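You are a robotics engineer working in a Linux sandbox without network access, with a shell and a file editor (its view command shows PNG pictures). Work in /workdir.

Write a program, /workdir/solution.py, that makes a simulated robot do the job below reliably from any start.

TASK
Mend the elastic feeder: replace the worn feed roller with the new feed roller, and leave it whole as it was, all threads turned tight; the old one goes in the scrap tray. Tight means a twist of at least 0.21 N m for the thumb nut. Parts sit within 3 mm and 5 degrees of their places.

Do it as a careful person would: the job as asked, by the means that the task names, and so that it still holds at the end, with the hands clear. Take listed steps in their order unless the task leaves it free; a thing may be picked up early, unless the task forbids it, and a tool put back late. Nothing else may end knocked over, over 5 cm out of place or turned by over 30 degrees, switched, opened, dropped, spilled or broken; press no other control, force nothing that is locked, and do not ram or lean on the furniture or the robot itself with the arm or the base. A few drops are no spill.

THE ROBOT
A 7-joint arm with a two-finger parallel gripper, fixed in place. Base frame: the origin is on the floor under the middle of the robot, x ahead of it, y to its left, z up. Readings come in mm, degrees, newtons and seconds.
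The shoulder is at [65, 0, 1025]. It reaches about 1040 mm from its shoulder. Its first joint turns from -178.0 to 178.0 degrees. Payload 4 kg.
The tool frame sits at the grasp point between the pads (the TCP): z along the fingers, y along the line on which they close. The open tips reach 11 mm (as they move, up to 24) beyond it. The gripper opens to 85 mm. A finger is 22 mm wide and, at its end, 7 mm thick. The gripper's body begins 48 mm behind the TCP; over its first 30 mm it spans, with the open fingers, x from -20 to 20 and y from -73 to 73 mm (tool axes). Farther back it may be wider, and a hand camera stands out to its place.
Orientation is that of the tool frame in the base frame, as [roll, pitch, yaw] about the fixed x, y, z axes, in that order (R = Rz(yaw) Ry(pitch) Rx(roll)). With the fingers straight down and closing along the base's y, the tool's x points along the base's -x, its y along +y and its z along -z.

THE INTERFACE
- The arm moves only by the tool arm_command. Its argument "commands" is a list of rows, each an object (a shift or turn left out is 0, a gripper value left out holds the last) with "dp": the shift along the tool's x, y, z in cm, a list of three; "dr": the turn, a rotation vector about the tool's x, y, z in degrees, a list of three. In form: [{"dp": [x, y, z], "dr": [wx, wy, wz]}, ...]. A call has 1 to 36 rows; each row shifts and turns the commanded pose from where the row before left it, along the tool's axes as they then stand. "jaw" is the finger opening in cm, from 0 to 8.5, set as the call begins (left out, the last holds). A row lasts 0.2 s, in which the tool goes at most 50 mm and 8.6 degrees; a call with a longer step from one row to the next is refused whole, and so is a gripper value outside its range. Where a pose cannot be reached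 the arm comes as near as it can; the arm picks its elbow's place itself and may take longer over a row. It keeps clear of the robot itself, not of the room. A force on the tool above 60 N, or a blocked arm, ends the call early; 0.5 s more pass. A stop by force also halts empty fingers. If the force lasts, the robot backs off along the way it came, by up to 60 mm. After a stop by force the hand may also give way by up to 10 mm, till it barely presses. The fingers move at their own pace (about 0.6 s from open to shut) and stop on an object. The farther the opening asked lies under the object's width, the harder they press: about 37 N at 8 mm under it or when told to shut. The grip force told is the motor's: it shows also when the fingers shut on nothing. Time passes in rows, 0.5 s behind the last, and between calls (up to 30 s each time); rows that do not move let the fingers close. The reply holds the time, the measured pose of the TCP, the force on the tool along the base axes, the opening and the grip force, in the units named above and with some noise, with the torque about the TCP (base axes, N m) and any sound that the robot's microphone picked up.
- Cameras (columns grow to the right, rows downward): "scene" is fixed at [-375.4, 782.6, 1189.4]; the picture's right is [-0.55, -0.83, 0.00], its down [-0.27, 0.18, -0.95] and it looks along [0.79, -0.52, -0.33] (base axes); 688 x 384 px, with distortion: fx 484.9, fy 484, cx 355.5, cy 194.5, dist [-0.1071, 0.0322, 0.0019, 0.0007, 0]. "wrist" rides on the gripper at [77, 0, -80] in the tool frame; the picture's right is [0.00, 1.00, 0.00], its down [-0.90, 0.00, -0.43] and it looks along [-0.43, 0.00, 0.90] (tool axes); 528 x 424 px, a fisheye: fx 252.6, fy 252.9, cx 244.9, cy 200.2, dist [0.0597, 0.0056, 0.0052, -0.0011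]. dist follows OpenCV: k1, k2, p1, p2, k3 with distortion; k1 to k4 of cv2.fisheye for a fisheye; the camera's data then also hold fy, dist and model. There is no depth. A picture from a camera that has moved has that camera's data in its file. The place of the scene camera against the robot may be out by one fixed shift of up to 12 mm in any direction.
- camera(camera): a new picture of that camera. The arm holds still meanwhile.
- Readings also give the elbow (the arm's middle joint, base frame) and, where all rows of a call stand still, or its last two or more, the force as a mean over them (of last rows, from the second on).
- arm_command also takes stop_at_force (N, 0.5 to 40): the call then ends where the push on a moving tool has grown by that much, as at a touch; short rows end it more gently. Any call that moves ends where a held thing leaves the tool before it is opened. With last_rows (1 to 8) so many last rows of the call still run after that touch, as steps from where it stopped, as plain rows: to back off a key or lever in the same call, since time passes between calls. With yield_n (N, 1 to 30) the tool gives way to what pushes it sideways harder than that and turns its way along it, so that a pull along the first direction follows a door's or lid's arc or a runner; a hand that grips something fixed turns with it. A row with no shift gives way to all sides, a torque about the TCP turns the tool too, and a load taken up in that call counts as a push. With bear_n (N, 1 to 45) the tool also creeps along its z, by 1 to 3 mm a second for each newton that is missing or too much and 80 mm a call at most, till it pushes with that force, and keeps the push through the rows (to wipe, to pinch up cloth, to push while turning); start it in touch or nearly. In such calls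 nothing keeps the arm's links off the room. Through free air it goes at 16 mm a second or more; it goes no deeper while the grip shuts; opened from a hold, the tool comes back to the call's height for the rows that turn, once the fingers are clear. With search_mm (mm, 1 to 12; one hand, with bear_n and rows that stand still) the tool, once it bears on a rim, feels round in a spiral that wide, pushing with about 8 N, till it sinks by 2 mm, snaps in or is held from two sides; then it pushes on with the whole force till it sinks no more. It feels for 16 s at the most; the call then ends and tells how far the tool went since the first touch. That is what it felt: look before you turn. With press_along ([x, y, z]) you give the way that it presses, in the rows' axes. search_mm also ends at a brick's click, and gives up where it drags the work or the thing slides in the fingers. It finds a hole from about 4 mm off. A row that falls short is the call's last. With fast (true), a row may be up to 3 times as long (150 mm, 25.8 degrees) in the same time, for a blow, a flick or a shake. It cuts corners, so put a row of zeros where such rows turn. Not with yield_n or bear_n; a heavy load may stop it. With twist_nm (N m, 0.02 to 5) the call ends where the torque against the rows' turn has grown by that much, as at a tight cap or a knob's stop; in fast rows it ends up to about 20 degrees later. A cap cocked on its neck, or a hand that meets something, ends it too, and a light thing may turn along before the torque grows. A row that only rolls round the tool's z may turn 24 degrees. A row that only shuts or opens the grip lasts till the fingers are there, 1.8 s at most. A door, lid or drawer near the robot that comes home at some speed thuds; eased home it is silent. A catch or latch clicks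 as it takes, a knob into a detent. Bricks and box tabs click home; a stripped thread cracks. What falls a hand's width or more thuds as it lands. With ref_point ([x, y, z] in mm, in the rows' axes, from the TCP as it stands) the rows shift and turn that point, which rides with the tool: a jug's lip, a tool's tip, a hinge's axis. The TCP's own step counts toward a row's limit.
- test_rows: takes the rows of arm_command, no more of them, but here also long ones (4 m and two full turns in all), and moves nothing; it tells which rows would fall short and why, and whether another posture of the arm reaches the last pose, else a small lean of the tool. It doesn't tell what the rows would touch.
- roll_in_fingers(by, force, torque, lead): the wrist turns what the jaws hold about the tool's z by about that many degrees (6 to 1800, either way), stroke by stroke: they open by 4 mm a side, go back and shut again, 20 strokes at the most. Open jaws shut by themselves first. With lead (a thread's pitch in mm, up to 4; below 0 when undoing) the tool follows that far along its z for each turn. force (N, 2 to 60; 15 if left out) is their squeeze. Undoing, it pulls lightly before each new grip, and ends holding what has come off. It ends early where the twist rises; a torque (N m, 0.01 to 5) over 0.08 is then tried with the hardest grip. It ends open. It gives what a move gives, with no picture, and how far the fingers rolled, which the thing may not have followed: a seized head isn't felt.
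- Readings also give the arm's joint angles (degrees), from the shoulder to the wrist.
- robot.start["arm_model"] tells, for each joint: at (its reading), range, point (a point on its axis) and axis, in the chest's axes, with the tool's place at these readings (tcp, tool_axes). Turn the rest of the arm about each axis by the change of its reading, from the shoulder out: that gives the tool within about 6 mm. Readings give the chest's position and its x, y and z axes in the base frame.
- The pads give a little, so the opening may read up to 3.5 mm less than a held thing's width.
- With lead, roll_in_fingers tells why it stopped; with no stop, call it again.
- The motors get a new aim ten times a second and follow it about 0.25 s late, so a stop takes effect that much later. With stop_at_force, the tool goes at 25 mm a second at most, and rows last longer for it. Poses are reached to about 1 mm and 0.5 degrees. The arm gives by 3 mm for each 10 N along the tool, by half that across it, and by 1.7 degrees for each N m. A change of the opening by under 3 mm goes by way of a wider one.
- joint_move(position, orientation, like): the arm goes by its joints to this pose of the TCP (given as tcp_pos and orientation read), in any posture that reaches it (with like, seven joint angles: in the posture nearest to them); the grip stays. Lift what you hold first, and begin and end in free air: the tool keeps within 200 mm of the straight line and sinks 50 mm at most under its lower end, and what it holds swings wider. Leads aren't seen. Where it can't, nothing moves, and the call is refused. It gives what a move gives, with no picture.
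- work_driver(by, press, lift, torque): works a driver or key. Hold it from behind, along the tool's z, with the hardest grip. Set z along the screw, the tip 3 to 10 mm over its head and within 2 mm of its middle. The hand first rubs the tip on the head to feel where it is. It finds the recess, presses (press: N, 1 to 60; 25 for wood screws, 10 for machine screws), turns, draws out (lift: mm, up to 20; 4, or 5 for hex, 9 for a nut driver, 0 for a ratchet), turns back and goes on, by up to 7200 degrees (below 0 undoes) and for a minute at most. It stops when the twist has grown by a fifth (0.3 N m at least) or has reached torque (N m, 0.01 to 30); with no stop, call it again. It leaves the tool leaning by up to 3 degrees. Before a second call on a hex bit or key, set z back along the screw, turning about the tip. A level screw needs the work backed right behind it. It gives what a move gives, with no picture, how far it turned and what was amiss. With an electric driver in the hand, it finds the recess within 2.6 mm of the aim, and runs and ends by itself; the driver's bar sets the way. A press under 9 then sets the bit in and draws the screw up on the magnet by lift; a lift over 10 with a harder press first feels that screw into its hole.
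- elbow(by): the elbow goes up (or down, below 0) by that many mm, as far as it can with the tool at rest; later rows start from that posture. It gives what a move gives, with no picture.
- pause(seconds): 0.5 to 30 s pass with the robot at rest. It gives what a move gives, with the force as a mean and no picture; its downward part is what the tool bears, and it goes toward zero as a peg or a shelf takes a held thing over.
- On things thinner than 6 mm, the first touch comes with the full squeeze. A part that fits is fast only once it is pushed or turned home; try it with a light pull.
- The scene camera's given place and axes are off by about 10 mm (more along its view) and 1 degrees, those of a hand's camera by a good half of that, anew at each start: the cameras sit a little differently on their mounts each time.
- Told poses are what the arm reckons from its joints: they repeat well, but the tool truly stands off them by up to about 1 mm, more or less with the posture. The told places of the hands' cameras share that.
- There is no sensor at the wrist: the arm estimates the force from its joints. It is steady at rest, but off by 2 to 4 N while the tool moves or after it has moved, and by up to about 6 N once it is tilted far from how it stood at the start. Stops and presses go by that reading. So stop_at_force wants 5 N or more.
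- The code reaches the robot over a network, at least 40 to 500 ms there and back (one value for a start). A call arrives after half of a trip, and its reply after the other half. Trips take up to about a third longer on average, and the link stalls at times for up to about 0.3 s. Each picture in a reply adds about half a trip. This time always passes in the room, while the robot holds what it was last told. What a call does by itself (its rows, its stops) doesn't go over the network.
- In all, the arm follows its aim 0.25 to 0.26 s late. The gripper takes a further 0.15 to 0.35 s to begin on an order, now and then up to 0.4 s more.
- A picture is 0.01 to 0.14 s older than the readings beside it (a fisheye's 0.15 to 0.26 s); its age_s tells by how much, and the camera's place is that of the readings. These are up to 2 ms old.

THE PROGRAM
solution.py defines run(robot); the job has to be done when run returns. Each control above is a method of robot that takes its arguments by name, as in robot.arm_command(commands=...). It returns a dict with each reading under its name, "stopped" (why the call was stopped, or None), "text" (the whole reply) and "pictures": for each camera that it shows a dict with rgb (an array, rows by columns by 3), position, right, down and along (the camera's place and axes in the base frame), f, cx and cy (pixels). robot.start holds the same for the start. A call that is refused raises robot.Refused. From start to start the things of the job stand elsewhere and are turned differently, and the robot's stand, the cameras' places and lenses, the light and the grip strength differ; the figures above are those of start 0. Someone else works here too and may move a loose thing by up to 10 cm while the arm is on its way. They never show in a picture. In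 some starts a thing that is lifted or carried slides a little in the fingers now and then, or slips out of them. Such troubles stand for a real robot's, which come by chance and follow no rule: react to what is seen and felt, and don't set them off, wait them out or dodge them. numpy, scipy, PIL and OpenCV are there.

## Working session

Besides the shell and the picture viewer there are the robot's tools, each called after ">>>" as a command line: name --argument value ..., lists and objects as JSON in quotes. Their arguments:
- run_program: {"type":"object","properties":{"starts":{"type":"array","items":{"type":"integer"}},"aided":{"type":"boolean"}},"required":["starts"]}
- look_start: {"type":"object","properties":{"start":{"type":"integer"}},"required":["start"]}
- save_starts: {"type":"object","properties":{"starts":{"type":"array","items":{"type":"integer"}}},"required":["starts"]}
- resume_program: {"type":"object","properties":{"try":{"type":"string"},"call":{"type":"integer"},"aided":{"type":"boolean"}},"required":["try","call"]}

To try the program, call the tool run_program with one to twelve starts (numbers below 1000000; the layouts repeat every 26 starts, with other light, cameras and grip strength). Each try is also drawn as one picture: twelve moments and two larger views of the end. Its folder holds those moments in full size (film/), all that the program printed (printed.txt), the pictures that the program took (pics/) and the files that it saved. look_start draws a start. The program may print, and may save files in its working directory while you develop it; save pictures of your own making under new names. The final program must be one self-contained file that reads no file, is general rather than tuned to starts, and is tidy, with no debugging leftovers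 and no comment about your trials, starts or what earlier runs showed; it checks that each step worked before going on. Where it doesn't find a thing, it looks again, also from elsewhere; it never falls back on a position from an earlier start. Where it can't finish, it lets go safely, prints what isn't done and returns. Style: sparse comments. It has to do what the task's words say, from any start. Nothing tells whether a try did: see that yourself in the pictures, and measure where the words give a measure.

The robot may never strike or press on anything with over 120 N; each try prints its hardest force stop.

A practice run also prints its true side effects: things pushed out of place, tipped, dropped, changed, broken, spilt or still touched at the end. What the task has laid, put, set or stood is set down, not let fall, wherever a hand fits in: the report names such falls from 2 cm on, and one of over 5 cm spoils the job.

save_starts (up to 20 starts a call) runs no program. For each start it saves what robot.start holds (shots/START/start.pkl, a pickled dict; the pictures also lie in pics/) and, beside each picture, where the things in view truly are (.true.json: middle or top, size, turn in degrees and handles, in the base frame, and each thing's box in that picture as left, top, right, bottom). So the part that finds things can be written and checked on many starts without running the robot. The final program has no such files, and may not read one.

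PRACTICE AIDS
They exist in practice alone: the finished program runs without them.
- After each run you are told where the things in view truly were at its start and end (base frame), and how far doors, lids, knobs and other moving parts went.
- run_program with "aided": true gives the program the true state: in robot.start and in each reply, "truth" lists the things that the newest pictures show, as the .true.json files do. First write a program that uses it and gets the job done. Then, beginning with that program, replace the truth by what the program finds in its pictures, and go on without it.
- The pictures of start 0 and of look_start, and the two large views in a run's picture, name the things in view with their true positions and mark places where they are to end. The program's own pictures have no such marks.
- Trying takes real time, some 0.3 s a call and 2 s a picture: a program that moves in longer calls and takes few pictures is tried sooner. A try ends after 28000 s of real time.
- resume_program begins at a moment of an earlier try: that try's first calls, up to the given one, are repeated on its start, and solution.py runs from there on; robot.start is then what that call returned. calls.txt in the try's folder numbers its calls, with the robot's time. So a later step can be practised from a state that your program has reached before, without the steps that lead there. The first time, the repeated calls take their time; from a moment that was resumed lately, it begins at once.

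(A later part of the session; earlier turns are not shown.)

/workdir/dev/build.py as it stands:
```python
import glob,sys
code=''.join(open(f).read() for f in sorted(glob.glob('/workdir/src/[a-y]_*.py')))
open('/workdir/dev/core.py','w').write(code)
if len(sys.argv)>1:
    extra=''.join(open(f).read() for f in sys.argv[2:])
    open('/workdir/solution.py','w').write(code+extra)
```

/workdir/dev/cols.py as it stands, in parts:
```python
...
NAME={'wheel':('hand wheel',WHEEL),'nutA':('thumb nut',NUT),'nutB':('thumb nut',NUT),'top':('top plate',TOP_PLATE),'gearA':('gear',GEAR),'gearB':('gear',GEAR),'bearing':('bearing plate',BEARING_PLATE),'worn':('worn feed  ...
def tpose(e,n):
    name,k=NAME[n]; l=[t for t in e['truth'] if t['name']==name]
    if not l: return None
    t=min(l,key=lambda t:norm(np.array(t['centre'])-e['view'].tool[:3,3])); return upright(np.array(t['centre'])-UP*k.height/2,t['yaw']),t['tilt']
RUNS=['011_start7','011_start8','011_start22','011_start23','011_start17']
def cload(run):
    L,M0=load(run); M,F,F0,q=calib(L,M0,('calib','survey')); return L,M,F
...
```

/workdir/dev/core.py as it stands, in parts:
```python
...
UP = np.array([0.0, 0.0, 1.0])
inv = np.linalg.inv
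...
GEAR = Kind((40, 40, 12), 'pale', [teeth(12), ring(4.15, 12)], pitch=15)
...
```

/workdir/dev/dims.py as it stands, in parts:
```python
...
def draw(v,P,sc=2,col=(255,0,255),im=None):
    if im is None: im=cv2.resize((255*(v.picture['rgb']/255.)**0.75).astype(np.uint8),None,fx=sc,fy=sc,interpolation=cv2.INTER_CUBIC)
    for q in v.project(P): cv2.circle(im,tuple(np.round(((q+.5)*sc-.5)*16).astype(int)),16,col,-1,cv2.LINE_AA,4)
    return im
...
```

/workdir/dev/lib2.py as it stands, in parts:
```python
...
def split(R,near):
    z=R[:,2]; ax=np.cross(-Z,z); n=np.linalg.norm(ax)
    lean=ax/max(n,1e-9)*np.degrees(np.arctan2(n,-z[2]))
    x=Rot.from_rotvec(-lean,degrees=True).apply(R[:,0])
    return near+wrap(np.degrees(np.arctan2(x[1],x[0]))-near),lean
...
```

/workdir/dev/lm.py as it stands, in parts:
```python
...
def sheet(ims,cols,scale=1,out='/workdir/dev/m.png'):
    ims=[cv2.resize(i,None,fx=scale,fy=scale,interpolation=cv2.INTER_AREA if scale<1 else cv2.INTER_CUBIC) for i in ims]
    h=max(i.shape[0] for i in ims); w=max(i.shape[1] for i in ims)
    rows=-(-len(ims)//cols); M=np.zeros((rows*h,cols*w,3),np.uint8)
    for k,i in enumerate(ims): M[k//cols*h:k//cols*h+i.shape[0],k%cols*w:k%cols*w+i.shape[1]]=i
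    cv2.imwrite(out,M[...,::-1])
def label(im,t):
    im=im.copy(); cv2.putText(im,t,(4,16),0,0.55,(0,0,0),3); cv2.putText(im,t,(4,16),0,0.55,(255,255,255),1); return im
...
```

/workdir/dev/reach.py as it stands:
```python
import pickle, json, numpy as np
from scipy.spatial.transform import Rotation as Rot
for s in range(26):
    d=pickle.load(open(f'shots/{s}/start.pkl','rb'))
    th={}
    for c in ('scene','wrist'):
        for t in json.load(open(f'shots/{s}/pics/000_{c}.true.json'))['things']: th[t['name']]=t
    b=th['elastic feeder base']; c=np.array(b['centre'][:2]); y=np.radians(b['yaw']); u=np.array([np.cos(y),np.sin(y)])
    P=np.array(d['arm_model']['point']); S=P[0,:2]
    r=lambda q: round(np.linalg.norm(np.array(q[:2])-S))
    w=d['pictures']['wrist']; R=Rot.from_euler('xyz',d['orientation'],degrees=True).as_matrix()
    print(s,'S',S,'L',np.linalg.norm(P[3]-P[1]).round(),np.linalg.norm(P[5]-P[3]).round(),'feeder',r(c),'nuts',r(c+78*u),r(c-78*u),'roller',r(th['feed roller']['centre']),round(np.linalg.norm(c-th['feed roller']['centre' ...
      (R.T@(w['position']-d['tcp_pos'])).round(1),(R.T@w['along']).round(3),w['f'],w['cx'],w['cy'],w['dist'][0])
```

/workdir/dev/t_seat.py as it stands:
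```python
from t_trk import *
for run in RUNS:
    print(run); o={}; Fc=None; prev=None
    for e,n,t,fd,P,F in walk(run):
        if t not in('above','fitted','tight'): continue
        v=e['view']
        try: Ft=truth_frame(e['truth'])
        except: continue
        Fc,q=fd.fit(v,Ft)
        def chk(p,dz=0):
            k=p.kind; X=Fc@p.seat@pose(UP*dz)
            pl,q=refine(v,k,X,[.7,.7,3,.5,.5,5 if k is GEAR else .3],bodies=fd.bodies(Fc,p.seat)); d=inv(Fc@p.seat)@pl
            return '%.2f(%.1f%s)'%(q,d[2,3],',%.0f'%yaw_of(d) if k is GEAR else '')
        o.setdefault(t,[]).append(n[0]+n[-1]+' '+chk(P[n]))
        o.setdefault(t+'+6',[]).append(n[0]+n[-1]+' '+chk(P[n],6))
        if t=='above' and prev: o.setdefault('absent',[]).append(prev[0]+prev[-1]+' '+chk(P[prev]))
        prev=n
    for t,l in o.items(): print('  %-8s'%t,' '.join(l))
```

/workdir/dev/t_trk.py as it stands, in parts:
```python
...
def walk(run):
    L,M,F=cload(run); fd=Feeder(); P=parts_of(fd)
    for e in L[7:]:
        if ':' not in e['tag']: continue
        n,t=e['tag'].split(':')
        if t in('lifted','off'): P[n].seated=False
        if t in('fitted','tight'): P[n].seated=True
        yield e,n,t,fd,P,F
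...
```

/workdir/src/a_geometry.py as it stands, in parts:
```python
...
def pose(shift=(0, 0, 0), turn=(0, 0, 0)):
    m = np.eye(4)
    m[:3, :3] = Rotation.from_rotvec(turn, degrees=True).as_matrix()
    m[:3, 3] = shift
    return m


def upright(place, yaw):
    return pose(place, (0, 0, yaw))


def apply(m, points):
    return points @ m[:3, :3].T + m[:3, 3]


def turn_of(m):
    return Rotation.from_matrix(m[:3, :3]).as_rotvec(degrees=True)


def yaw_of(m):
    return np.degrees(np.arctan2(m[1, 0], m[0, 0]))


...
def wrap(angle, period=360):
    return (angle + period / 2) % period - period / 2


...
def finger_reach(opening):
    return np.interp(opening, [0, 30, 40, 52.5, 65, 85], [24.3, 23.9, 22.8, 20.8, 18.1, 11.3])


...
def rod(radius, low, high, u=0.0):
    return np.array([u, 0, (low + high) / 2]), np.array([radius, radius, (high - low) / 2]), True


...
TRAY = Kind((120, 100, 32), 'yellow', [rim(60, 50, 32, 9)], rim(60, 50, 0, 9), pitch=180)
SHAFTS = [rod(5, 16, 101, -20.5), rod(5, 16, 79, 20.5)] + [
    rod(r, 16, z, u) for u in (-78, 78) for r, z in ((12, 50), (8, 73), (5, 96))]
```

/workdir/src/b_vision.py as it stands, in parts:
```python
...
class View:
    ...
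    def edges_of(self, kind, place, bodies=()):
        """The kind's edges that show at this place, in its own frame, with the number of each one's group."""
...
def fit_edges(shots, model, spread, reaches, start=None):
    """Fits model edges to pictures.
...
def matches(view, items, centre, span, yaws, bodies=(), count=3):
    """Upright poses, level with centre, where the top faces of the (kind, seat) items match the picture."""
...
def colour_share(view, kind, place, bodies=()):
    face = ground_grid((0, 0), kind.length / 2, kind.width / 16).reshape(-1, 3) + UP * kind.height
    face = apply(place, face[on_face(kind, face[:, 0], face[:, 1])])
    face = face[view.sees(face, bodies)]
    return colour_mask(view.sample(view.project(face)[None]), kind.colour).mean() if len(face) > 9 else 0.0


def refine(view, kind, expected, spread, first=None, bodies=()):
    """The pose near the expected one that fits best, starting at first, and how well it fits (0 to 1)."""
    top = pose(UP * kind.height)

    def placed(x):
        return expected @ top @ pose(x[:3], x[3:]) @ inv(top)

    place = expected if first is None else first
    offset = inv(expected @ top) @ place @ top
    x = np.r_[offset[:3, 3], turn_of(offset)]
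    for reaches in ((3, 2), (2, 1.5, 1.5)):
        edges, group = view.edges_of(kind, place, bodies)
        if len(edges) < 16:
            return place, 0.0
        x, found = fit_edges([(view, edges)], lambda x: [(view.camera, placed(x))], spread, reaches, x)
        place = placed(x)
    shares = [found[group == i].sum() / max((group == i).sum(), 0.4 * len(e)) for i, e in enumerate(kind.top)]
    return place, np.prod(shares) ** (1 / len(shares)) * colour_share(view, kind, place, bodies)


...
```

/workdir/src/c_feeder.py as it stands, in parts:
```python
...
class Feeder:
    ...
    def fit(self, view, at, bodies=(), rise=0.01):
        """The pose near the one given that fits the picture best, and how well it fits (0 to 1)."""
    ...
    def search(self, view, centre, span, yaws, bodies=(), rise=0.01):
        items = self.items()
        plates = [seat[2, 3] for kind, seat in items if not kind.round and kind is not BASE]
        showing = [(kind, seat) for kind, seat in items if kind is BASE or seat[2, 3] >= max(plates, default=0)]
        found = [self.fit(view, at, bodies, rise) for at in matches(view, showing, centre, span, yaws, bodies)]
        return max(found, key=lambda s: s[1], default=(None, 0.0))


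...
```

```bash
cd /workdir; python - <<'EOF'
s=open('src/a_geometry.py').read()
a=s.index('SHAFTS = ')
s=s[:a]+'''SHAFTS = [rod(4, 16, 101, -20.5), rod(4, 16, 79, 20.5)] + [
    rod(r, 16, z, u) for u in (-78, 78) for r, z in ((12, 50), (7, 73), (4, 96))]
'''
open('src/a_geometry.py','w').write(s)
EOF
python dev/build.py; cd dev; python t_seat.py; cd ..; python dev/reach.py | cut -c1-110
```

```text
011_start7
  above    wl 0.49(-0.0) nA 0.71(0.1) nB 0.79(-0.0) tp 0.61(-0.0) gA 0.51(0.6,0) gB 0.57(0.2,0) bg 0.74(0.2) wn 0.65(0.1)
  above+6  wl 0.23(5.0) nA 0.19(4.6) nB 0.26(4.8) tp 0.60(0.6) gA 0.16(5.5,-0) gB 0.22(6.4,0) bg 0.73(0.4) wn 0.64(1.3)
  absent   wl 0.00(-0.6) nA 0.00(0.0) nB 0.02(0.0) tp 0.02(1.3) gA 0.22(1.1,-0) gB 0.24(-0.3,0) bg 0.10(2.9)
  fitted   nw 0.68(-0.8) bg 0.75(0.3) gB 0.45(0.4,0) gA 0.53(0.4,0) tp 0.66(-0.4) wl 0.55(0.2)
  fitted+6 nw 0.68(0.6) bg 0.48(5.4) gB 0.55(2.3,0) gA 0.24(5.9,0) tp 0.60(0.6) wl 0.45(3.0)
  tight    nB 0.70(-0.3) nA 0.72(0.2)
  tight+6  nB 0.07(5.4) nA 0.19(5.3)
011_start8
  above    wl 0.64(0.1) nA 0.59(0.1) nB 0.66(-0.0) tp 0.66(-0.2) gA 0.68(-0.1,0) gB 0.66(-0.1,0) bg 0.64(0.7) wn 0.62(-0.4)
  above+6  wl 0.28(5.4) nA 0.22(4.8) nB 0.22(6.1) tp 0.65(-0.0) gA 0.22(5.1,-0) gB 0.30(6.9,0) bg 0.63(0.9) wn 0.34(4.7)
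  absent   wl 0.00(1.3) nA 0.00(0.0) nB 0.10(-0.7) tp 0.01(0.2) gA 0.25(0.3,-0) gB 0.16(-0.5,-0) bg 0.07(3.0)
  fitted   nw 0.64(-0.2) bg 0.56(0.5) gB 0.70(-0.4,-0) gA 0.69(-0.0,-0) tp 0.61(-0.3) wl 0.58(-0.5)
  fitted+6 nw 0.64(1.1) bg 0.48(6.2) gB 0.25(6.3,0) gA 0.26(5.1,-0) tp 0.50(1.8) wl 0.28(4.7)
  tight    nB 0.73(0.2) nA 0.61(-0.2)
  tight+6  nB 0.16(5.3) nA 0.22(4.1)
011_start22
  above    wl 0.64(-0.1) nA 0.65(0.1) nB 0.69(-0.1) tp 0.66(0.6) gA 0.62(-0.1,-0) gB 0.73(0.2,-0) bg 0.64(0.5) wn 0.61(-0.5)
  above+6  wl 0.22(5.8) nA 0.24(4.7) nB 0.23(5.2) tp 0.65(1.0) gA 0.24(5.5,0) gB 0.32(7.1,-0) bg 0.59(4.1) wn 0.60(1.0)
  absent   wl 0.00(1.2) nA 0.00(0.0) nB 0.02(-0.4) tp 0.02(0.1) gA 0.19(0.6,-0) gB 0.20(-1.3,-0) bg 0.08(2.6)
  fitted   nw 0.61(-0.6) bg 0.70(-1.0) gB 0.47(-0.7,0) gA 0.67(0.1,-0) tp 0.66(0.3) wl 0.62(-0.6)
  fitted+6 nw 0.62(0.7) bg 0.59(2.6) gB 0.23(4.2,0) gA 0.29(4.7,0) tp 0.66(0.8) wl 0.23(6.2)
  tight    nB 0.68(0.1) nA 0.64(0.2)
  tight+6  nB 0.17(5.2) nA 0.20(4.9)
011_start23
  above    wl 0.58(0.0) nA 0.65(-0.1) nB 0.75(0.3) tp 0.64(0.2) gA 0.73(0.4,0) gB 0.72(-0.0,0) bg 0.73(0.1) wn 0.67(0.1)
  above+6  wl 0.47(2.6) nA 0.20(5.2) nB 0.26(5.1) tp 0.63(0.5) gA 0.69(1.6,0) gB 0.32(6.4,0) bg 0.72(0.4) wn 0.67(1.7)
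  absent   wl 0.00(0.0) nA 0.00(0.0) nB 0.00(-0.2) tp 0.00(0.6) gA 0.28(0.6,-0) gB 0.16(-0.1,-0) bg 0.06(4.1)
  fitted   nw 0.72(0.0) bg 0.69(0.3) gB 0.16(0.8,-0) gA 0.63(-0.4,0) tp 0.65(0.4) wl 0.48(-0.3)
  fitted+6 nw 0.70(1.2) bg 0.65(1.3) gB 0.19(6.7,-0) gA 0.20(6.0,0) tp 0.64(0.7) wl 0.27(5.8)
  tight    nB 0.76(-0.0) nA 0.00(-0.7)
  tight+6  nB 0.15(5.0) nA 0.00(4.8)
011_start17
  above    wl 0.63(0.2) nA 0.65(-0.0) nB 0.67(0.2) tp 0.65(0.2) gA 0.44(0.2,0) gB 0.60(0.2,0) bg 0.68(0.2) wn 0.61(-0.2)
  above+6  wl 0.53(2.1) nA 0.23(4.6) nB 0.21(5.3) tp 0.64(0.5) gA 0.18(5.7,-0) gB 0.25(6.6,-0) bg 0.64(0.8) wn 0.58(1.2)
  absent   wl 0.00(1.0) nA 0.00(0.0) nB 0.11(0.1) tp 0.02(1.7) gA 0.22(0.7,-0) gB 0.14(0.2,0) bg 0.05(3.2)
  fitted   nw 0.14(-0.7) bg 0.10(0.0) gB 0.06(0.3,0) gA 0.06(-0.3,-0) tp 0.14(0.0) wl 0.14(0.4)
  fitted+6 nw 0.18(4.8) bg 0.10(5.0) gB 0.06(5.7,-0) gA 0.05(6.0,-0) tp 0.16(5.7) wl 0.13(4.3)
  tight    nB 0.00(-0.3) nA 0.65(0.2)
  tight+6  nB 0.00(5.7) nA 0.23(5.2)
0 S [60.  0.] L 421.0 314.0 feeder 667 nuts 603 734 roller 583 229 tray None [ 77.5   0.1 -79.5] [-0.432  0.00
1 S [60.  0.] L 421.0 314.0 feeder 652 nuts 591 717 roller 538 410 tray (622, 222) [ 77.1   0.4 -79.6] [-0.432
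2 S [60.  0.] L 421.0 314.0 feeder 546 nuts 472 620 roller 413 332 tray (481, 220) [ 76.8  -0.3 -79.6] [-0.431
3 S [60.  0.] L 421.0 314.0 feeder 566 nuts 622 516 roller 501 168 tray (604, 298) [ 77.3   0.1 -79.7] [-0.432
4 S [60.  0.] L 421.0 314.0 feeder 582 nuts 617 556 roller 670 200 tray (719, 328) [ 76.9   0.6 -79.7] [-0.43 
5 S [60.  0.] L 421.0 314.0 feeder 475 nuts 485 477 roller 301 308 tray (420, 302) [ 77.    0.5 -79.7] [-0.43 
6 S [60.  0.] L 421.0 314.0 feeder 576 nuts 518 639 roller 521 208 tray (342, 403) [ 76.7  -0.4 -79.9] [-0.43 
7 S [60.  0.] L 421.0 314.0 feeder 576 nuts 530 629 roller 633 214 tray None [ 77.1   0.1 -79.7] [-0.431  0.  
8 S [60.  0.] L 421.0 314.0 feeder 456 nuts 402 517 roller 277 182 tray (420, 252) [ 77.1  -0.7 -79.9] [-0.43 
9 S [60.  0.] L 421.0 315.0 feeder 507 nuts 432 584 roller 340 229 tray (420, 324) [ 76.9  -0.1 -79.6] [-0.43 
10 S [60.  0.] L 421.0 314.0 feeder 605 nuts 529 681 roller 616 153 tray (392, 260) [ 76.3   0.  -79.7] [-0.43
11 S [60.  0.] L 421.0 314.0 feeder 607 nuts 539 677 roller 435 196 tray (516, 242) [ 77.3  -0.  -79.6] [-0.43
12 S [60.  0.] L 421.0 314.0 feeder 677 nuts 663 700 roller 660 207 tray (669, 389) [ 77.3   0.2 -79.9] [-0.43
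13 S [60.  0.] L 421.0 314.0 feeder 482 nuts 518 457 roller 583 282 tray (621, 407) [ 76.6  -0.3 -79.5] [-0.43
14 S [60.  0.] L 421.0 314.0 feeder 623 nuts 651 604 roller 457 313 tray (415, 439) [ 76.6  -0.1 -79.6] [-0.43
15 S [60.  0.] L 421.0 314.0 feeder 542 nuts 496 595 roller 405 190 tray (452, 291) [ 77.4   0.2 -79.9] [-0.43
16 S [60.  0.] L 421.0 314.0 feeder 640 nuts 578 704 roller 629 193 tray (419, 261) [ 77.4  -0.1 -79.5] [-0.43
17 S [60.  0.] L 421.0 314.0 feeder 448 nuts 398 506 roller 335 156 tray (291, 232) [ 76.4  -0.2 -79.6] [-0.43
18 S [60.  0.] L 421.0 314.0 feeder 659 nuts 659 669 roller 482 327 tray (603, 267) [ 76.6  -0.3 -79.7] [-0.43
19 S [60.  0.] L 421.0 314.0 feeder 617 nuts 690 545 roller 572 136 tray (743, 287) [ 77.   -0.7 -79.8] [-0.42
20 S [60.  0.] L 421.0 314.0 feeder 572 nuts 544 608 roller 387 205 tray (470, 316) [ 77.5   0.1 -79.6] [-0.43
21 S [60.  0.] L 421.0 314.0 feeder 615 nuts 598 640 roller 455 194 tray (470, 345) [ 76.8   0.3 -79.6] [-0.43
22 S [60.  0.] L 421.0 314.0 feeder 670 nuts 664 686 roller 432 300 tray None [ 76.3  -0.1 -77.4] [-0.43  -0.0
23 S [60.  0.] L 421.0 314.0 feeder 597 nuts 591 613 roller 441 284 tray (471, 477) [ 76.8   0.4 -79.6] [-0.43
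24 S [60.  0.] L 421.0 314.0 feeder 618 nuts 546 691 roller 439 204 tray (510, 298) [ 76.7   0.5 -79.9] [-0.43
25 S [60.  0.] L 421.0 314.0 feeder 698 nuts 623 774 roller 435 411 tray (581, 248) [ 76.8  -0.5 -79.8] [-0.43
```

```bash
cd /workdir; df -h . | tail -1; du -sh runs; ls -a runs/011_start7; ls runs/011_start7/pics | head -8; head -12 runs/011_start7/calls.txt | cut -c1-200; cat runs/011_start7/pics/002_wrist.json | head -c 600; echo; grep -h "tighten" -A1 runs/011_start7/dbg.txt | cut -c1-1100; grep -h "^.*search" -A1 runs/011_start*/dbg.txt | head -4 | cut -c1-900; grep -h -i "left the tool" runs/011_*/dbg.txt | cut -c1-400
```

```text
/dev/vda        252G  2.3G   79G   3% /
826M	runs
.
..
calls.txt
dbg.txt
film
film.png
log.pkl
pics
printed.txt
solution.py
000_scene.json
000_scene.png
000_wrist.json
000_wrist.png
003_wrist.json
003_wrist.png
005_wrist.json
005_wrist.png
1 8.9 s joint_move
2 9.1 s camera
3 12.8 s arm_command
4 13.1 s camera
5 16.1 s arm_command
6 16.3 s camera
7 19.1 s arm_command
8 19.4 s camera
9 23.4 s arm_command
10 23.7 s camera
11 26.9 s arm_command
12 27.2 s camera

[1248] tighten 649.1 [334.0, -452.6, 808.7] [-180.0, -0.1, 54.9] F [-0.6, 0.3, 0.3] [0.05, 0.01, 0.11] w 44.1 0.1 J [-86, 56, -51, 86, 47, 61, 79] the twist at the wrist rose to the torque asked for {'mean force': [-0.45, 0.34, -0.07], 'fingers rolled': 97.0, 'strokes': 3}
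time: 649.1; tcp_pos: [334.0, -452.6, 808.7]; orientation: [-180.0, -0.1, 54.9]; wrist_force: [-0.6, 0.3, 0.3]; mean force: [-0.45, 0.34, -0.07]; ft_torque: [0.05, 0.01, 0.11]; gripper_width: 44.1; grip_force: 0.1; joint angles: [-85.9, 55.9, -51.0, 85.9, 47.0, 61.3, 78.8]; elbow: [76.9, -344.9, 1265.2]; chest position: [-0.2, 0.1, 1024.7]; chest axes: [[1.0, 0.0, 0.0], [0.0, 1.0, 0.0], [0.0, 0.0, 1.0]]; fingers rolled: 97.0; strokes: 3; stopped: the twist at the wrist rose to the torque asked for
--
[1490] tighten 781.1 [489.5, -459.6, 810.0] [179.9, 0.0, 28.0] F [-1.0, 0.3, -1.4] [-0.06, -0.17, 0.24] w 44.7 0.1 J [-61, 61, -35, 60, 33, 68, 57] the twist at the wrist rose to the torque asked for {'mean force': [-0.63, 0.34, -0.9], 'fingers rolled': 82.0, 'strokes': 3}
time: 781.1; tcp_pos: [489.5, -459.6, 810.0]; orientation: [179.9, 0.0, 28.0]; wrist_force: [-1.0, 0.3, -1.4]; mean force: [-0.63, 0.34, -0.9]; ft_torque: [-0.06, -0.17, 0.24]; gripper_width: 44.7; grip_force: 0.1; joint angles: [-61.3, 60.8, -35.3, 60.0, 32.9, 68.0, 56.7]; elbow: [230.1, -324.0, 1233.0]; chest position: [-0.2, 0.1, 1024.7]; chest axes: [[1.0, 0.0, 0.0], [0.0, 1.0, 0.0], [0.0, 0.0, 1.0]]; fingers rolled: 82.0; strokes: 3; stopped: the twist at the wrist rose to the torque asked for
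[783] search 384.5 [440.9, 282.0, 788.7] [179.7, -0.7, 78.9] F [-0.2, -1.3, 0.9] [0.32, -0.08, 0.12] w 39.2 41.9 J [47, 41, 16, 101, -17, 39, 58] stopped in row 2: it sank and bears again, or is held from two sides; the commanded pose is now the measured o {'mean force': [-0.36, -0.25, 3.26], 'the tool went since the first touch': [-1.4, 2.6, -55.0]}
time: 384.5; tcp_pos: [440.9, 282.0, 788.7]; orientation: [179.7, -0.7, 78.9]; wrist_force: [-0.2, -1.3, 0.9]; mean force: [-0.36, -0.25, 3.26]; ft_torque: [0.32, -0.08, 0.12]; gripper_width: 39.2; grip_force: 41.9; joint angles: [46.6, 41.2, 15.9, 101.2, -16.9, 39.3, 57.6]; elbow: [255.1, 197.9, 1340.1]; joints allow a turn about the tool's z of: [270.0, -190.0]; the tool went since the first touch: [-1.4, 2.6, -55.0]; chest position: [0.1, -0.0, 1024.9]; chest axes: [[1.0, 0.0, 0.0], [0.0, 1.0, 0.0], [0.0, 0.0, 1.0]]; stopped in row 2: it sank and bears again, or is held from two sides; the commanded pose is now the measured one
--
[804] search 392.4 [440.3, 281.2, 788.6] [179.7, -1.1, 78.4] F [0.0, 0.4, -0.9] [0.17, -0.09, -0.09] w 39.2 42.4 J [46, 41, 15, 102, -17, 38, 57] stopped in row 2: it sank and bears again, or is held from two sides; the commanded pose is now the measured o {'mean force': [-1.39, -1.67, 5.13], 'the tool went since the first touch': [-0.7, -0.6, 0.0]}
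[740] lift [438.2 267.2 854.8] 350.9 [441.5, 268.3, 866.1] [179.2, -0.7, 78.6] F [1.3, 0.9, -0.1] [-0.04, 0.26, -0.1] w 0.0 25.6 J [48, 33, 19, 100, -13, 49, 56] stopped in row 8: the held thing left the tool; the commanded pose is now the measured one 
[1549] roll 345 700.1 [428.5, 174.0, 821.5] [179.5, -1.9, 46.5] F [1.1, 1.7, 0.9] [0.07, 0.1, 0.04] w 29.3 12.6 J [20, 31, -7, 114, 6, 34, 15] stopped in row 8: the held thing left the tool; the commanded pose is now the measured one 
[1594] go [418.6 181.2 847.4] 725.6 [419.5, 182.0, 846.5] [-178.9, -1.7, -13.6] F [0.8, 0.2, -2.0] [-0.01, 0.13, -0.14] w 0.0 33.5 J [34, 27, 10, 114, -7, 38, -34] stopped in row 1: the held thing left the tool; the commanded pose is now the measured one 
[1404] carry [668.   78.1 838.9] 796.0 [744.5, 4.7, 838.4] [178.1, 0.2, 7.0] F [1.8, 4.1, 1.5] [-0.63, 0.23, -0.26] w 0.0 32.4 J [-5, 65, -22, 38, 22, 80, -2] stopped in row 1: the held thing left the tool; the commanded pose is now the measured one cat: runs/011_start7/pics/002_wrist.json: No such file or directory
```

```bash
cd /workdir/dev; cat > t_hold.py <<'EOF'
from cols import *
for run in RUNS:
    L,M,F=cload(run); print(run); o={}
    for e in L:
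        t=e['tag'].split(':')[-1]
        if t not in('lifted','hover'): continue
        n=e['tag'].split(':')[0]; k=NAME[n][1]; T=tpose(e,n); v=e['view']
        if T is None or v.opening<5: continue
        T,tl=T; zg={'wheel':3,'nut':2,'top':1,'gear':1.5,'bearing':1}.get(n.rstrip('AB'),19)+finger_reach(k.width)
        yw=yaw_of(v.tool)
        X=v.tool@pose((0,0,zg),(180,0,0))
        C=matches(v,[(k,np.eye(4))],X[:3,3],9,yw+np.arange(-7.5,7.5,2.5) if k is GEAR else [yw],count=2)+[X]
        if k is GEAR: C=[c@pose(turn=UP*a) for c in C for a in(-5,0,5)]
        sp=[2,.4,3,2,3,8 if k is GEAR else 1 if k.pitch else .01]
        R=[refine(v,k,X,sp,c) for c in C]
        p,q=max(R,key=lambda a:a[1])
        c=apply(p,UP*k.height/2); d=v.tool[:3,:3].T@(c-T[:3,3]-UP*k.height/2); h=inv(X)@p
        s='%s/%s q%.2f e(%.1f,%.1f,%.1f) r(%.1f,%.1f|%d)'%(n[0]+n[-1],t[0],q,*d,*turn_of(h)[:2],tl)
        if k.pitch: s+=' y%.1f'%wrap(yaw_of(p)-yaw_of(T),k.pitch)
        if k is GEAR: s+=' alt%.2f'%max([0]+[r[1] for r in R if abs(wrap(yaw_of(r[0])-yaw_of(p),15))>4])
        o.setdefault(n.rstrip('AB'),[]).append(s)
    for l in o.values(): print('   ',' ; '.join(l))
EOF
python t_hold.py
```

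```text
011_start7
    wl/l q0.42 e(-0.6,-0.6,0.4) r(0.2,0.3|0) ; wl/h q0.46 e(-1.0,-0.1,0.5) r(-0.5,0.2|1)
    nA/l q0.66 e(-0.7,-0.5,-0.0) r(0.4,-0.7|0) ; nB/l q0.70 e(-0.3,0.3,-0.0) r(0.1,-1.0|0) ; nB/h q0.71 e(-0.6,-0.1,0.3) r(0.3,-0.2|1) ; nA/h q0.64 e(-1.1,0.2,0.3) r(0.4,-0.8|0)
    tp/l q0.64 e(-0.8,-0.3,-1.1) r(0.6,-0.6|0) y-0.2 ; tp/h q0.62 e(-0.4,-0.1,-0.6) r(0.7,-0.5|0) y-0.2
    gA/l q0.83 e(-0.4,-0.4,0.1) r(-0.0,-0.6|0) y-0.2 alt0.00 ; gB/l q0.45 e(-0.5,-0.5,-1.0) r(-0.0,0.0|0) y-7.4 alt0.00 ; gB/h q0.43 e(-0.2,-0.6,-0.9) r(-0.1,0.1|0) y-6.6 alt0.00 ; gA/h q0.82 e(-1.3,-0.2,-0.2) r(0.2,-0.6|0) y0.5 alt0.00
    bg/l q0.64 e(-0.0,-0.0,-0.9) r(0.7,-0.0|0) y-0.4 ; bg/h q0.59 e(0.2,-0.1,-0.5) r(0.2,0.2|0) y-0.1
    wn/l q0.68 e(-0.5,-0.5,1.0) r(-0.1,-0.7|0)
    nw/h q0.68 e(-0.6,0.2,1.2) r(-0.1,-0.8|0)
011_start8
    wl/l q0.63 e(-0.6,0.6,1.3) r(0.2,0.1|1) ; wl/h q0.63 e(-0.8,1.3,1.0) r(-0.2,0.4|1)
    nA/l q0.62 e(0.9,0.1,-1.6) r(-0.1,-0.6|0) ; nB/l q0.74 e(1.2,0.7,-0.8) r(-0.1,-0.4|0) ; nB/h q0.67 e(-0.2,0.5,1.0) r(-0.5,0.3|0) ; nA/h q0.58 e(-0.8,0.0,1.2) r(-0.1,0.3|1)
    tp/l q0.68 e(0.5,0.6,-0.1) r(-0.9,0.1|0) y0.4 ; tp/h q0.70 e(-0.2,1.1,0.5) r(-1.3,-0.1|0) y0.2
    gA/l q0.72 e(-0.7,0.5,0.2) r(-0.3,-0.5|0) y0.3 alt0.00 ; gB/l q0.42 e(0.1,0.5,-0.8) r(0.0,0.4|0) y7.4 alt0.00 ; gB/h q0.39 e(0.4,0.4,-0.7) r(-0.0,0.3|1) y-7.3 alt0.00 ; gA/h q0.69 e(0.3,0.9,0.5) r(-0.3,-0.4|0) y-0.4 alt0.00
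    bg/l q0.62 e(0.7,0.7,-0.5) r(-0.9,0.4|1) y0.4 ; bg/h q0.63 e(-0.2,0.3,-0.0) r(-1.2,0.1|0) y0.3
    wn/l q0.67 e(-0.1,0.5,2.0) r(-0.5,0.6|0)
    nw/h q0.68 e(-0.3,0.9,1.4) r(-0.5,-0.7|0)
011_start22
    wl/l q0.77 e(-0.7,-0.1,0.6) r(0.3,0.7|1) ; wl/h q0.79 e(-1.3,-0.1,1.3) r(0.2,0.6|1)
    nA/l q0.75 e(-0.2,-0.0,0.0) r(-0.1,-1.0|0) ; nB/l q0.73 e(0.7,0.6,-0.4) r(-0.0,0.0|1) ; nB/h q0.78 e(0.8,0.3,-1.0) r(0.0,0.1|0) ; nA/h q0.68 e(-0.8,-0.2,0.8) r(-0.2,-0.1|1)
    tp/l q0.65 e(-0.1,-0.1,0.1) r(-0.2,0.2|0) y-0.4 ; tp/h q0.67 e(0.2,0.3,0.0) r(-0.0,0.2|0) y-0.2
    gA/l q0.78 e(-0.7,0.5,-0.4) r(-0.2,-0.3|0) y-0.2 alt0.00 ; gB/l q0.42 e(-0.6,0.1,0.1) r(0.2,-0.0|0) y-7.4 alt0.00 ; gB/h q0.66 e(-0.4,-0.2,0.3) r(-0.4,0.1|0) y2.8 alt0.00 ; gA/h q0.79 e(-0.7,0.4,-0.1) r(-0.3,-0.2|0) y0.4 alt0.00
    bg/l q0.63 e(0.5,-0.2,-0.2) r(0.1,0.1|1) y-0.4 ; bg/h q0.61 e(-0.4,0.6,0.2) r(0.0,-0.1|0) y0.3
    wn/l q0.75 e(0.3,0.4,1.0) r(-0.3,0.8|0)
    nw/h q0.71 e(-0.5,0.7,0.7) r(-0.3,0.3|0)
011_start23
    wl/l q0.78 e(-1.1,0.2,0.5) r(-0.6,0.1|1) ; wl/h q0.76 e(-1.5,0.2,1.3) r(-0.4,1.2|2)
    nA/l q0.69 e(-0.3,0.1,-0.1) r(0.2,-0.6|0) ; nB/l q0.76 e(0.5,-0.0,-0.7) r(0.2,0.2|0) ; nB/h q0.77 e(0.3,0.2,0.3) r(0.3,-1.0|1)
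    tp/l q0.77 e(0.5,-0.4,-0.1) r(-0.3,-0.0|0) y-0.3 ; tp/h q0.71 e(-0.1,-0.0,-0.4) r(0.0,-1.3|0) y-0.5
    gA/l q0.76 e(-0.2,-0.5,1.0) r(0.0,-0.2|0) y-0.5 alt0.00 ; gB/l q0.42 e(0.6,-0.6,-0.4) r(0.1,0.6|0) y-7.4 alt0.00 ; gB/h q0.40 e(4.1,0.1,-4.2) r(-0.1,-0.2|2) y7.1 alt0.00 ; gA/h q0.78 e(0.4,0.2,0.5) r(-0.1,1.0|4) y-0.6 alt0.00
    bg/l q0.65 e(0.7,-0.3,-0.2) r(0.5,-0.3|1) y-0.3 ; bg/h q0.60 e(-0.1,-0.6,-1.0) r(1.0,-0.3|1) y-0.4
    wn/l q0.76 e(0.6,0.2,0.6) r(0.6,0.2|0)
    nw/h q0.74 e(-0.4,-0.4,2.3) r(0.2,-0.1|0)
011_start17
    wl/l q0.55 e(-0.8,0.1,0.1) r(0.3,0.2|1) ; wl/h q0.70 e(-0.8,1.1,0.2) r(-0.6,0.2|2)
    nA/l q0.61 e(0.2,0.2,-1.3) r(0.1,-0.3|0) ; nB/l q0.68 e(-0.3,0.8,-1.3) r(0.1,-0.9|0) ; nB/h q0.71 e(2.3,0.2,-3.0) r(0.0,-0.9|1) ; nA/h q0.60 e(0.8,0.6,-2.2) r(0.0,-0.0|1)
    tp/l q0.66 e(-0.3,0.7,-0.2) r(-0.9,0.2|1) y-0.6 ; tp/h q0.71 e(-0.9,0.9,0.0) r(-0.8,1.8|2) y-0.5
    gA/l q0.72 e(0.1,1.0,-0.3) r(-0.3,-0.4|0) y0.6 alt0.00 ; gB/l q0.40 e(-0.7,0.9,-0.7) r(0.0,-0.2|0) y-7.3 alt0.00 ; gB/h q0.35 e(-0.1,0.9,-0.4) r(-0.0,0.1|2) y-7.2 alt0.00 ; gA/h q0.61 e(-1.6,0.4,1.4) r(-0.2,1.5|1) y1.5 alt0.00
    bg/l q0.54 e(-0.4,1.1,0.1) r(-0.8,-0.1|0) y-0.6 ; bg/h q0.58 e(-1.1,0.0,-1.0) r(-1.0,-0.8|1) y0.0
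    nw/h q0.64 e(2.1,0.4,-0.8) r(-0.4,-0.8|1)
```

```bash
cd /workdir && python - <<'EOF'
s=open('src/b_vision.py').read()
a=s.index('def refine(')
s=s[:a]+'''def settle(view, kind, expected, spread, first, bodies):
    top = pose(UP * kind.height)

    def placed(x):
        return expected @ top @ pose(x[:3], x[3:]) @ inv(top)

    place = first
    offset = inv(expected @ top) @ place @ top
    x = np.r_[offset[:3, 3], turn_of(offset)]
    for reaches in ((3, 2), (2, 1.5, 1.5)):
        edges, group = view.edges_of(kind, place, bodies)
        if len(edges) < 16:
            return place, 0.0
        x, found = fit_edges([(view, edges)], lambda x: [(view.camera, placed(x))], spread, reaches, x)
        place = placed(x)
    shares = [found[group == i].sum() / max((group == i).sum(), 0.4 * len(e)) for i, e in enumerate(kind.top)]
    return place, np.prod(shares) ** (1 / len(shares)) * colour_share(view, kind, place, bodies)


def refine(view, kind, expected, spread, first=None, bodies=()):
    """The pose near the expected one that fits best, starting at first, and how well it fits (0 to 1).

    spread: how far it may be off along x, y and z, and about x, y and z.
    """
    first = expected if first is None else first
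    spread = [*spread[:5], 0.01 if kind.round else spread[5]]

    def at_phase(angle):
        turn = pose(turn=UP * angle)
        return settle(view, kind, expected @ turn, spread, first @ turn, bodies)

    if kind is not GEAR:
        return at_phase(0)
    wave = sum(at_phase(k * kind.pitch / 3)[1] * np.exp(2j * np.pi * k / 3) for k in range(3))
    return at_phase(np.angle(wave) / (2 * np.pi) * kind.pitch)


def sightings(view, kind, expected, span, swing=90, bodies=(), count=3):
    """Things of this kind that lie flat near the expected pose and level with it, as (pose, quality)."""
    turns = [-5, 0, 5] if kind is GEAR else [0] if kind.round else np.arange(-swing, swing + 1, 3)
    firsts = matches(view, [(kind, np.eye(4))], expected[:3, 3], span, yaw_of(expected) + np.array(turns), bodies, count)
    return [refine(view, kind, first, (4, 4, 0.4, 0.3, 0.3, 4), bodies=bodies) for first in firsts]


def best_of(found):
    return max(found, key=lambda entry: entry[1], default=(None, 0.0))
'''
open('src/b_vision.py','w').write(s)
s=open('src/c_feeder.py').read()
s=s.replace('''        found = [self.fit(view, at, bodies, rise) for at in matches(view, showing, centre, span, yaws, bodies)]
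        return max(found, key=lambda s: s[1], default=(None, 0.0))
''','''        return best_of(self.fit(view, at, bodies, rise) for at in matches(view, showing, centre, span, yaws, bodies))
''')
open('src/c_feeder.py','w').write(s)
EOF
python dev/build.py; cd dev; python - <<'EOF'
s=open('t_hold.py').read()
s=s.replace("        if k is GEAR: C=[c@pose(turn=UP*a) for c in C for a in(-5,0,5)]\n","        C=[upright(c[:3,3],yw) for c in C]\n        if k is not GEAR: continue\n")
s=s.replace("        if k is GEAR: s+=","        if 0: s+=")
open('t_hold2.py','w').write(s)
EOF
python t_hold2.py; python t_seat.py | grep -E "above  |fitted  |absent" | sed 's/[a-fh-z][a-zA-Z] [0-9.]*([-0-9.]*)//g'
```

```text
011_start7
    gA/l q0.82 e(-0.4,-0.4,0.1) r(-0.0,-0.5|0) y-0.7 ; gB/l q0.81 e(-0.8,-0.5,-0.5) r(-0.3,-0.2|0) y-0.0 ; gB/h q0.81 e(-0.6,-0.6,-0.5) r(-0.3,-0.0|0) y0.8 ; gA/h q0.82 e(-1.3,-0.2,-0.2) r(0.2,-0.6|0) y0.3
011_start8
    gA/l q0.71 e(-0.7,0.5,0.2) r(-0.3,-0.5|0) y0.6 ; gB/l q0.72 e(-1.1,0.6,0.8) r(-0.2,0.1|0) y-0.2 ; gB/h q0.71 e(-0.4,0.6,0.4) r(-0.5,0.1|1) y0.1 ; gA/h q0.68 e(0.2,0.9,0.6) r(-0.3,-0.4|0) y0.1
011_start22
    gA/l q0.78 e(-0.7,0.5,-0.4) r(-0.1,-0.3|0) y-0.5 ; gB/l q0.74 e(-0.8,0.2,0.4) r(-0.2,-0.4|0) y0.6 ; gB/h q0.76 e(-0.6,-0.3,0.6) r(-0.3,0.0|0) y-0.2 ; gA/h q0.79 e(-0.7,0.4,-0.2) r(-0.2,-0.2|0) y0.2
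011_start23
    gA/l q0.76 e(-0.1,-0.5,1.0) r(0.0,-0.2|0) y-0.5 ; gB/l q0.77 e(0.1,-0.6,0.3) r(-0.2,-0.2|0) y0.2 ; gB/h q0.59 e(4.3,0.2,-4.3) r(0.3,-1.2|2) y-1.5 ; gA/h q0.77 e(0.3,0.2,0.6) r(-0.1,1.1|4) y-1.1
011_start17
    gA/l q0.72 e(0.1,1.0,-0.3) r(-0.3,-0.4|0) y0.8 ; gB/l q0.75 e(-1.6,1.1,0.5) r(-0.2,-0.0|0) y0.1 ; gB/h q0.72 e(0.2,0.9,-0.8) r(-0.1,0.5|2) y0.7 ; gA/h q0.59 e(-1.7,0.4,1.5) r(-0.3,1.4|1) y1.8
  above        gA 0.51(0.6,-0) gB 0.57(0.2,-0)  
  absent       gA 0.22(1.0,-0) gB 0.22(-0.3,1) 
  fitted     gB 0.49(0.5,-3) gA 0.56(0.5,-0)  
  above        gA 0.68(-0.1,0) gB 0.66(-0.1,0)  
  absent       gA 0.25(0.3,1) gB 0.16(-0.4,-2) 
  fitted     gB 0.70(-0.4,-0) gA 0.68(-0.0,0)  
  above        gA 0.62(-0.1,-0) gB 0.73(0.2,0)  
  absent       gA 0.20(0.6,-6) gB 0.21(-1.3,3) 
  fitted     gB 0.74(-0.6,4) gA 0.67(0.1,0)  
  above        gA 0.72(0.4,-0) gB 0.72(-0.0,0)  
  absent       gA 0.27(0.6,-1) gB 0.17(0.1,-6) 
  fitted     gB 0.17(-0.2,-6) gA 0.64(-0.4,-0)  
  above        gA 0.44(0.1,2) gB 0.60(0.2,0)  
  absent       gA 0.22(-0.2,3) gB 0.15(0.3,-5) 
  fitted     gB 0.06(0.4,5) gA 0.05(0.0,-2)  
```

```bash
cd /workdir/dev; grep -n -A14 "regripped\|" /dev/null; python - <<'EOF'
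from t_trk import *
ims=[]
for e,n,t,fd,P,F in walk('011_start23'):
    if n=='gearB' and t in('hover','insert','fitted','regripped','fetch','searched'):
        v=e['view']; T,tl=tpose(e,n); print(e['tag'],T[:3,3],yaw_of(T),tl,v.tool[:3,3],v.opening, (inv(v.tool)@T)[:3,3])
        im=draw(v,apply(T,np.concatenate(GEAR.top)[:,0]),3); ims.append(label(im[350:1100,400:1100],e['tag']))
sheet(ims,3,0.75)
EOF
```

```text
gearB:fetch [448. -87. 704.] 149.0 0 [452.25 -90.77 769.81] 54.2 [-7.32 -0.93 65.64]
gearB:regripped [448. -87. 704.] 149.0 0 [453.8  -90.36 727.04] 40.0 [-7.18  0.91 22.88]
gearB:hover [657. -33. 814.] -91.0 2 [658.07 -25.32 836.31] 40.0 [-7.42 -0.26 22.42]
gearB:insert [658. -33. 785.] -91.0 2 [658.69 -25.42 807.32] 40.0 [-7.25  0.11 22.44]
gearB:searched [659. -34. 784.] -92.0 1 [659.52 -26.15 806.96] 40.0 [-7.56  0.26 23.07]
gearB:insert [658. -35. 784.] -92.0 4 [659.07 -27.05 806.71] 40.0 [-7.65 -0.18 22.84]
gearB:searched [657. -37. 783.] -92.99999999999999 5 [658.77 -28.83 805.28] 40.0 [-7.96 -0.7  22.41]
gearB:insert [657. -38. 782.] -92.0 12 [658.4  -29.56 804.61] 40.0 [-8.15 -0.44 22.75]
gearB:searched [657. -43. 766.] -91.0 11 [657.88 -34.68 787.77] 40.0 [-7.62 -0.2  22.04]
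gearB:fitted [657. -43. 762.] -92.0 0 [657.45 -34.37 839.17] 53.6 [-6.   -0.83 77.41]
```

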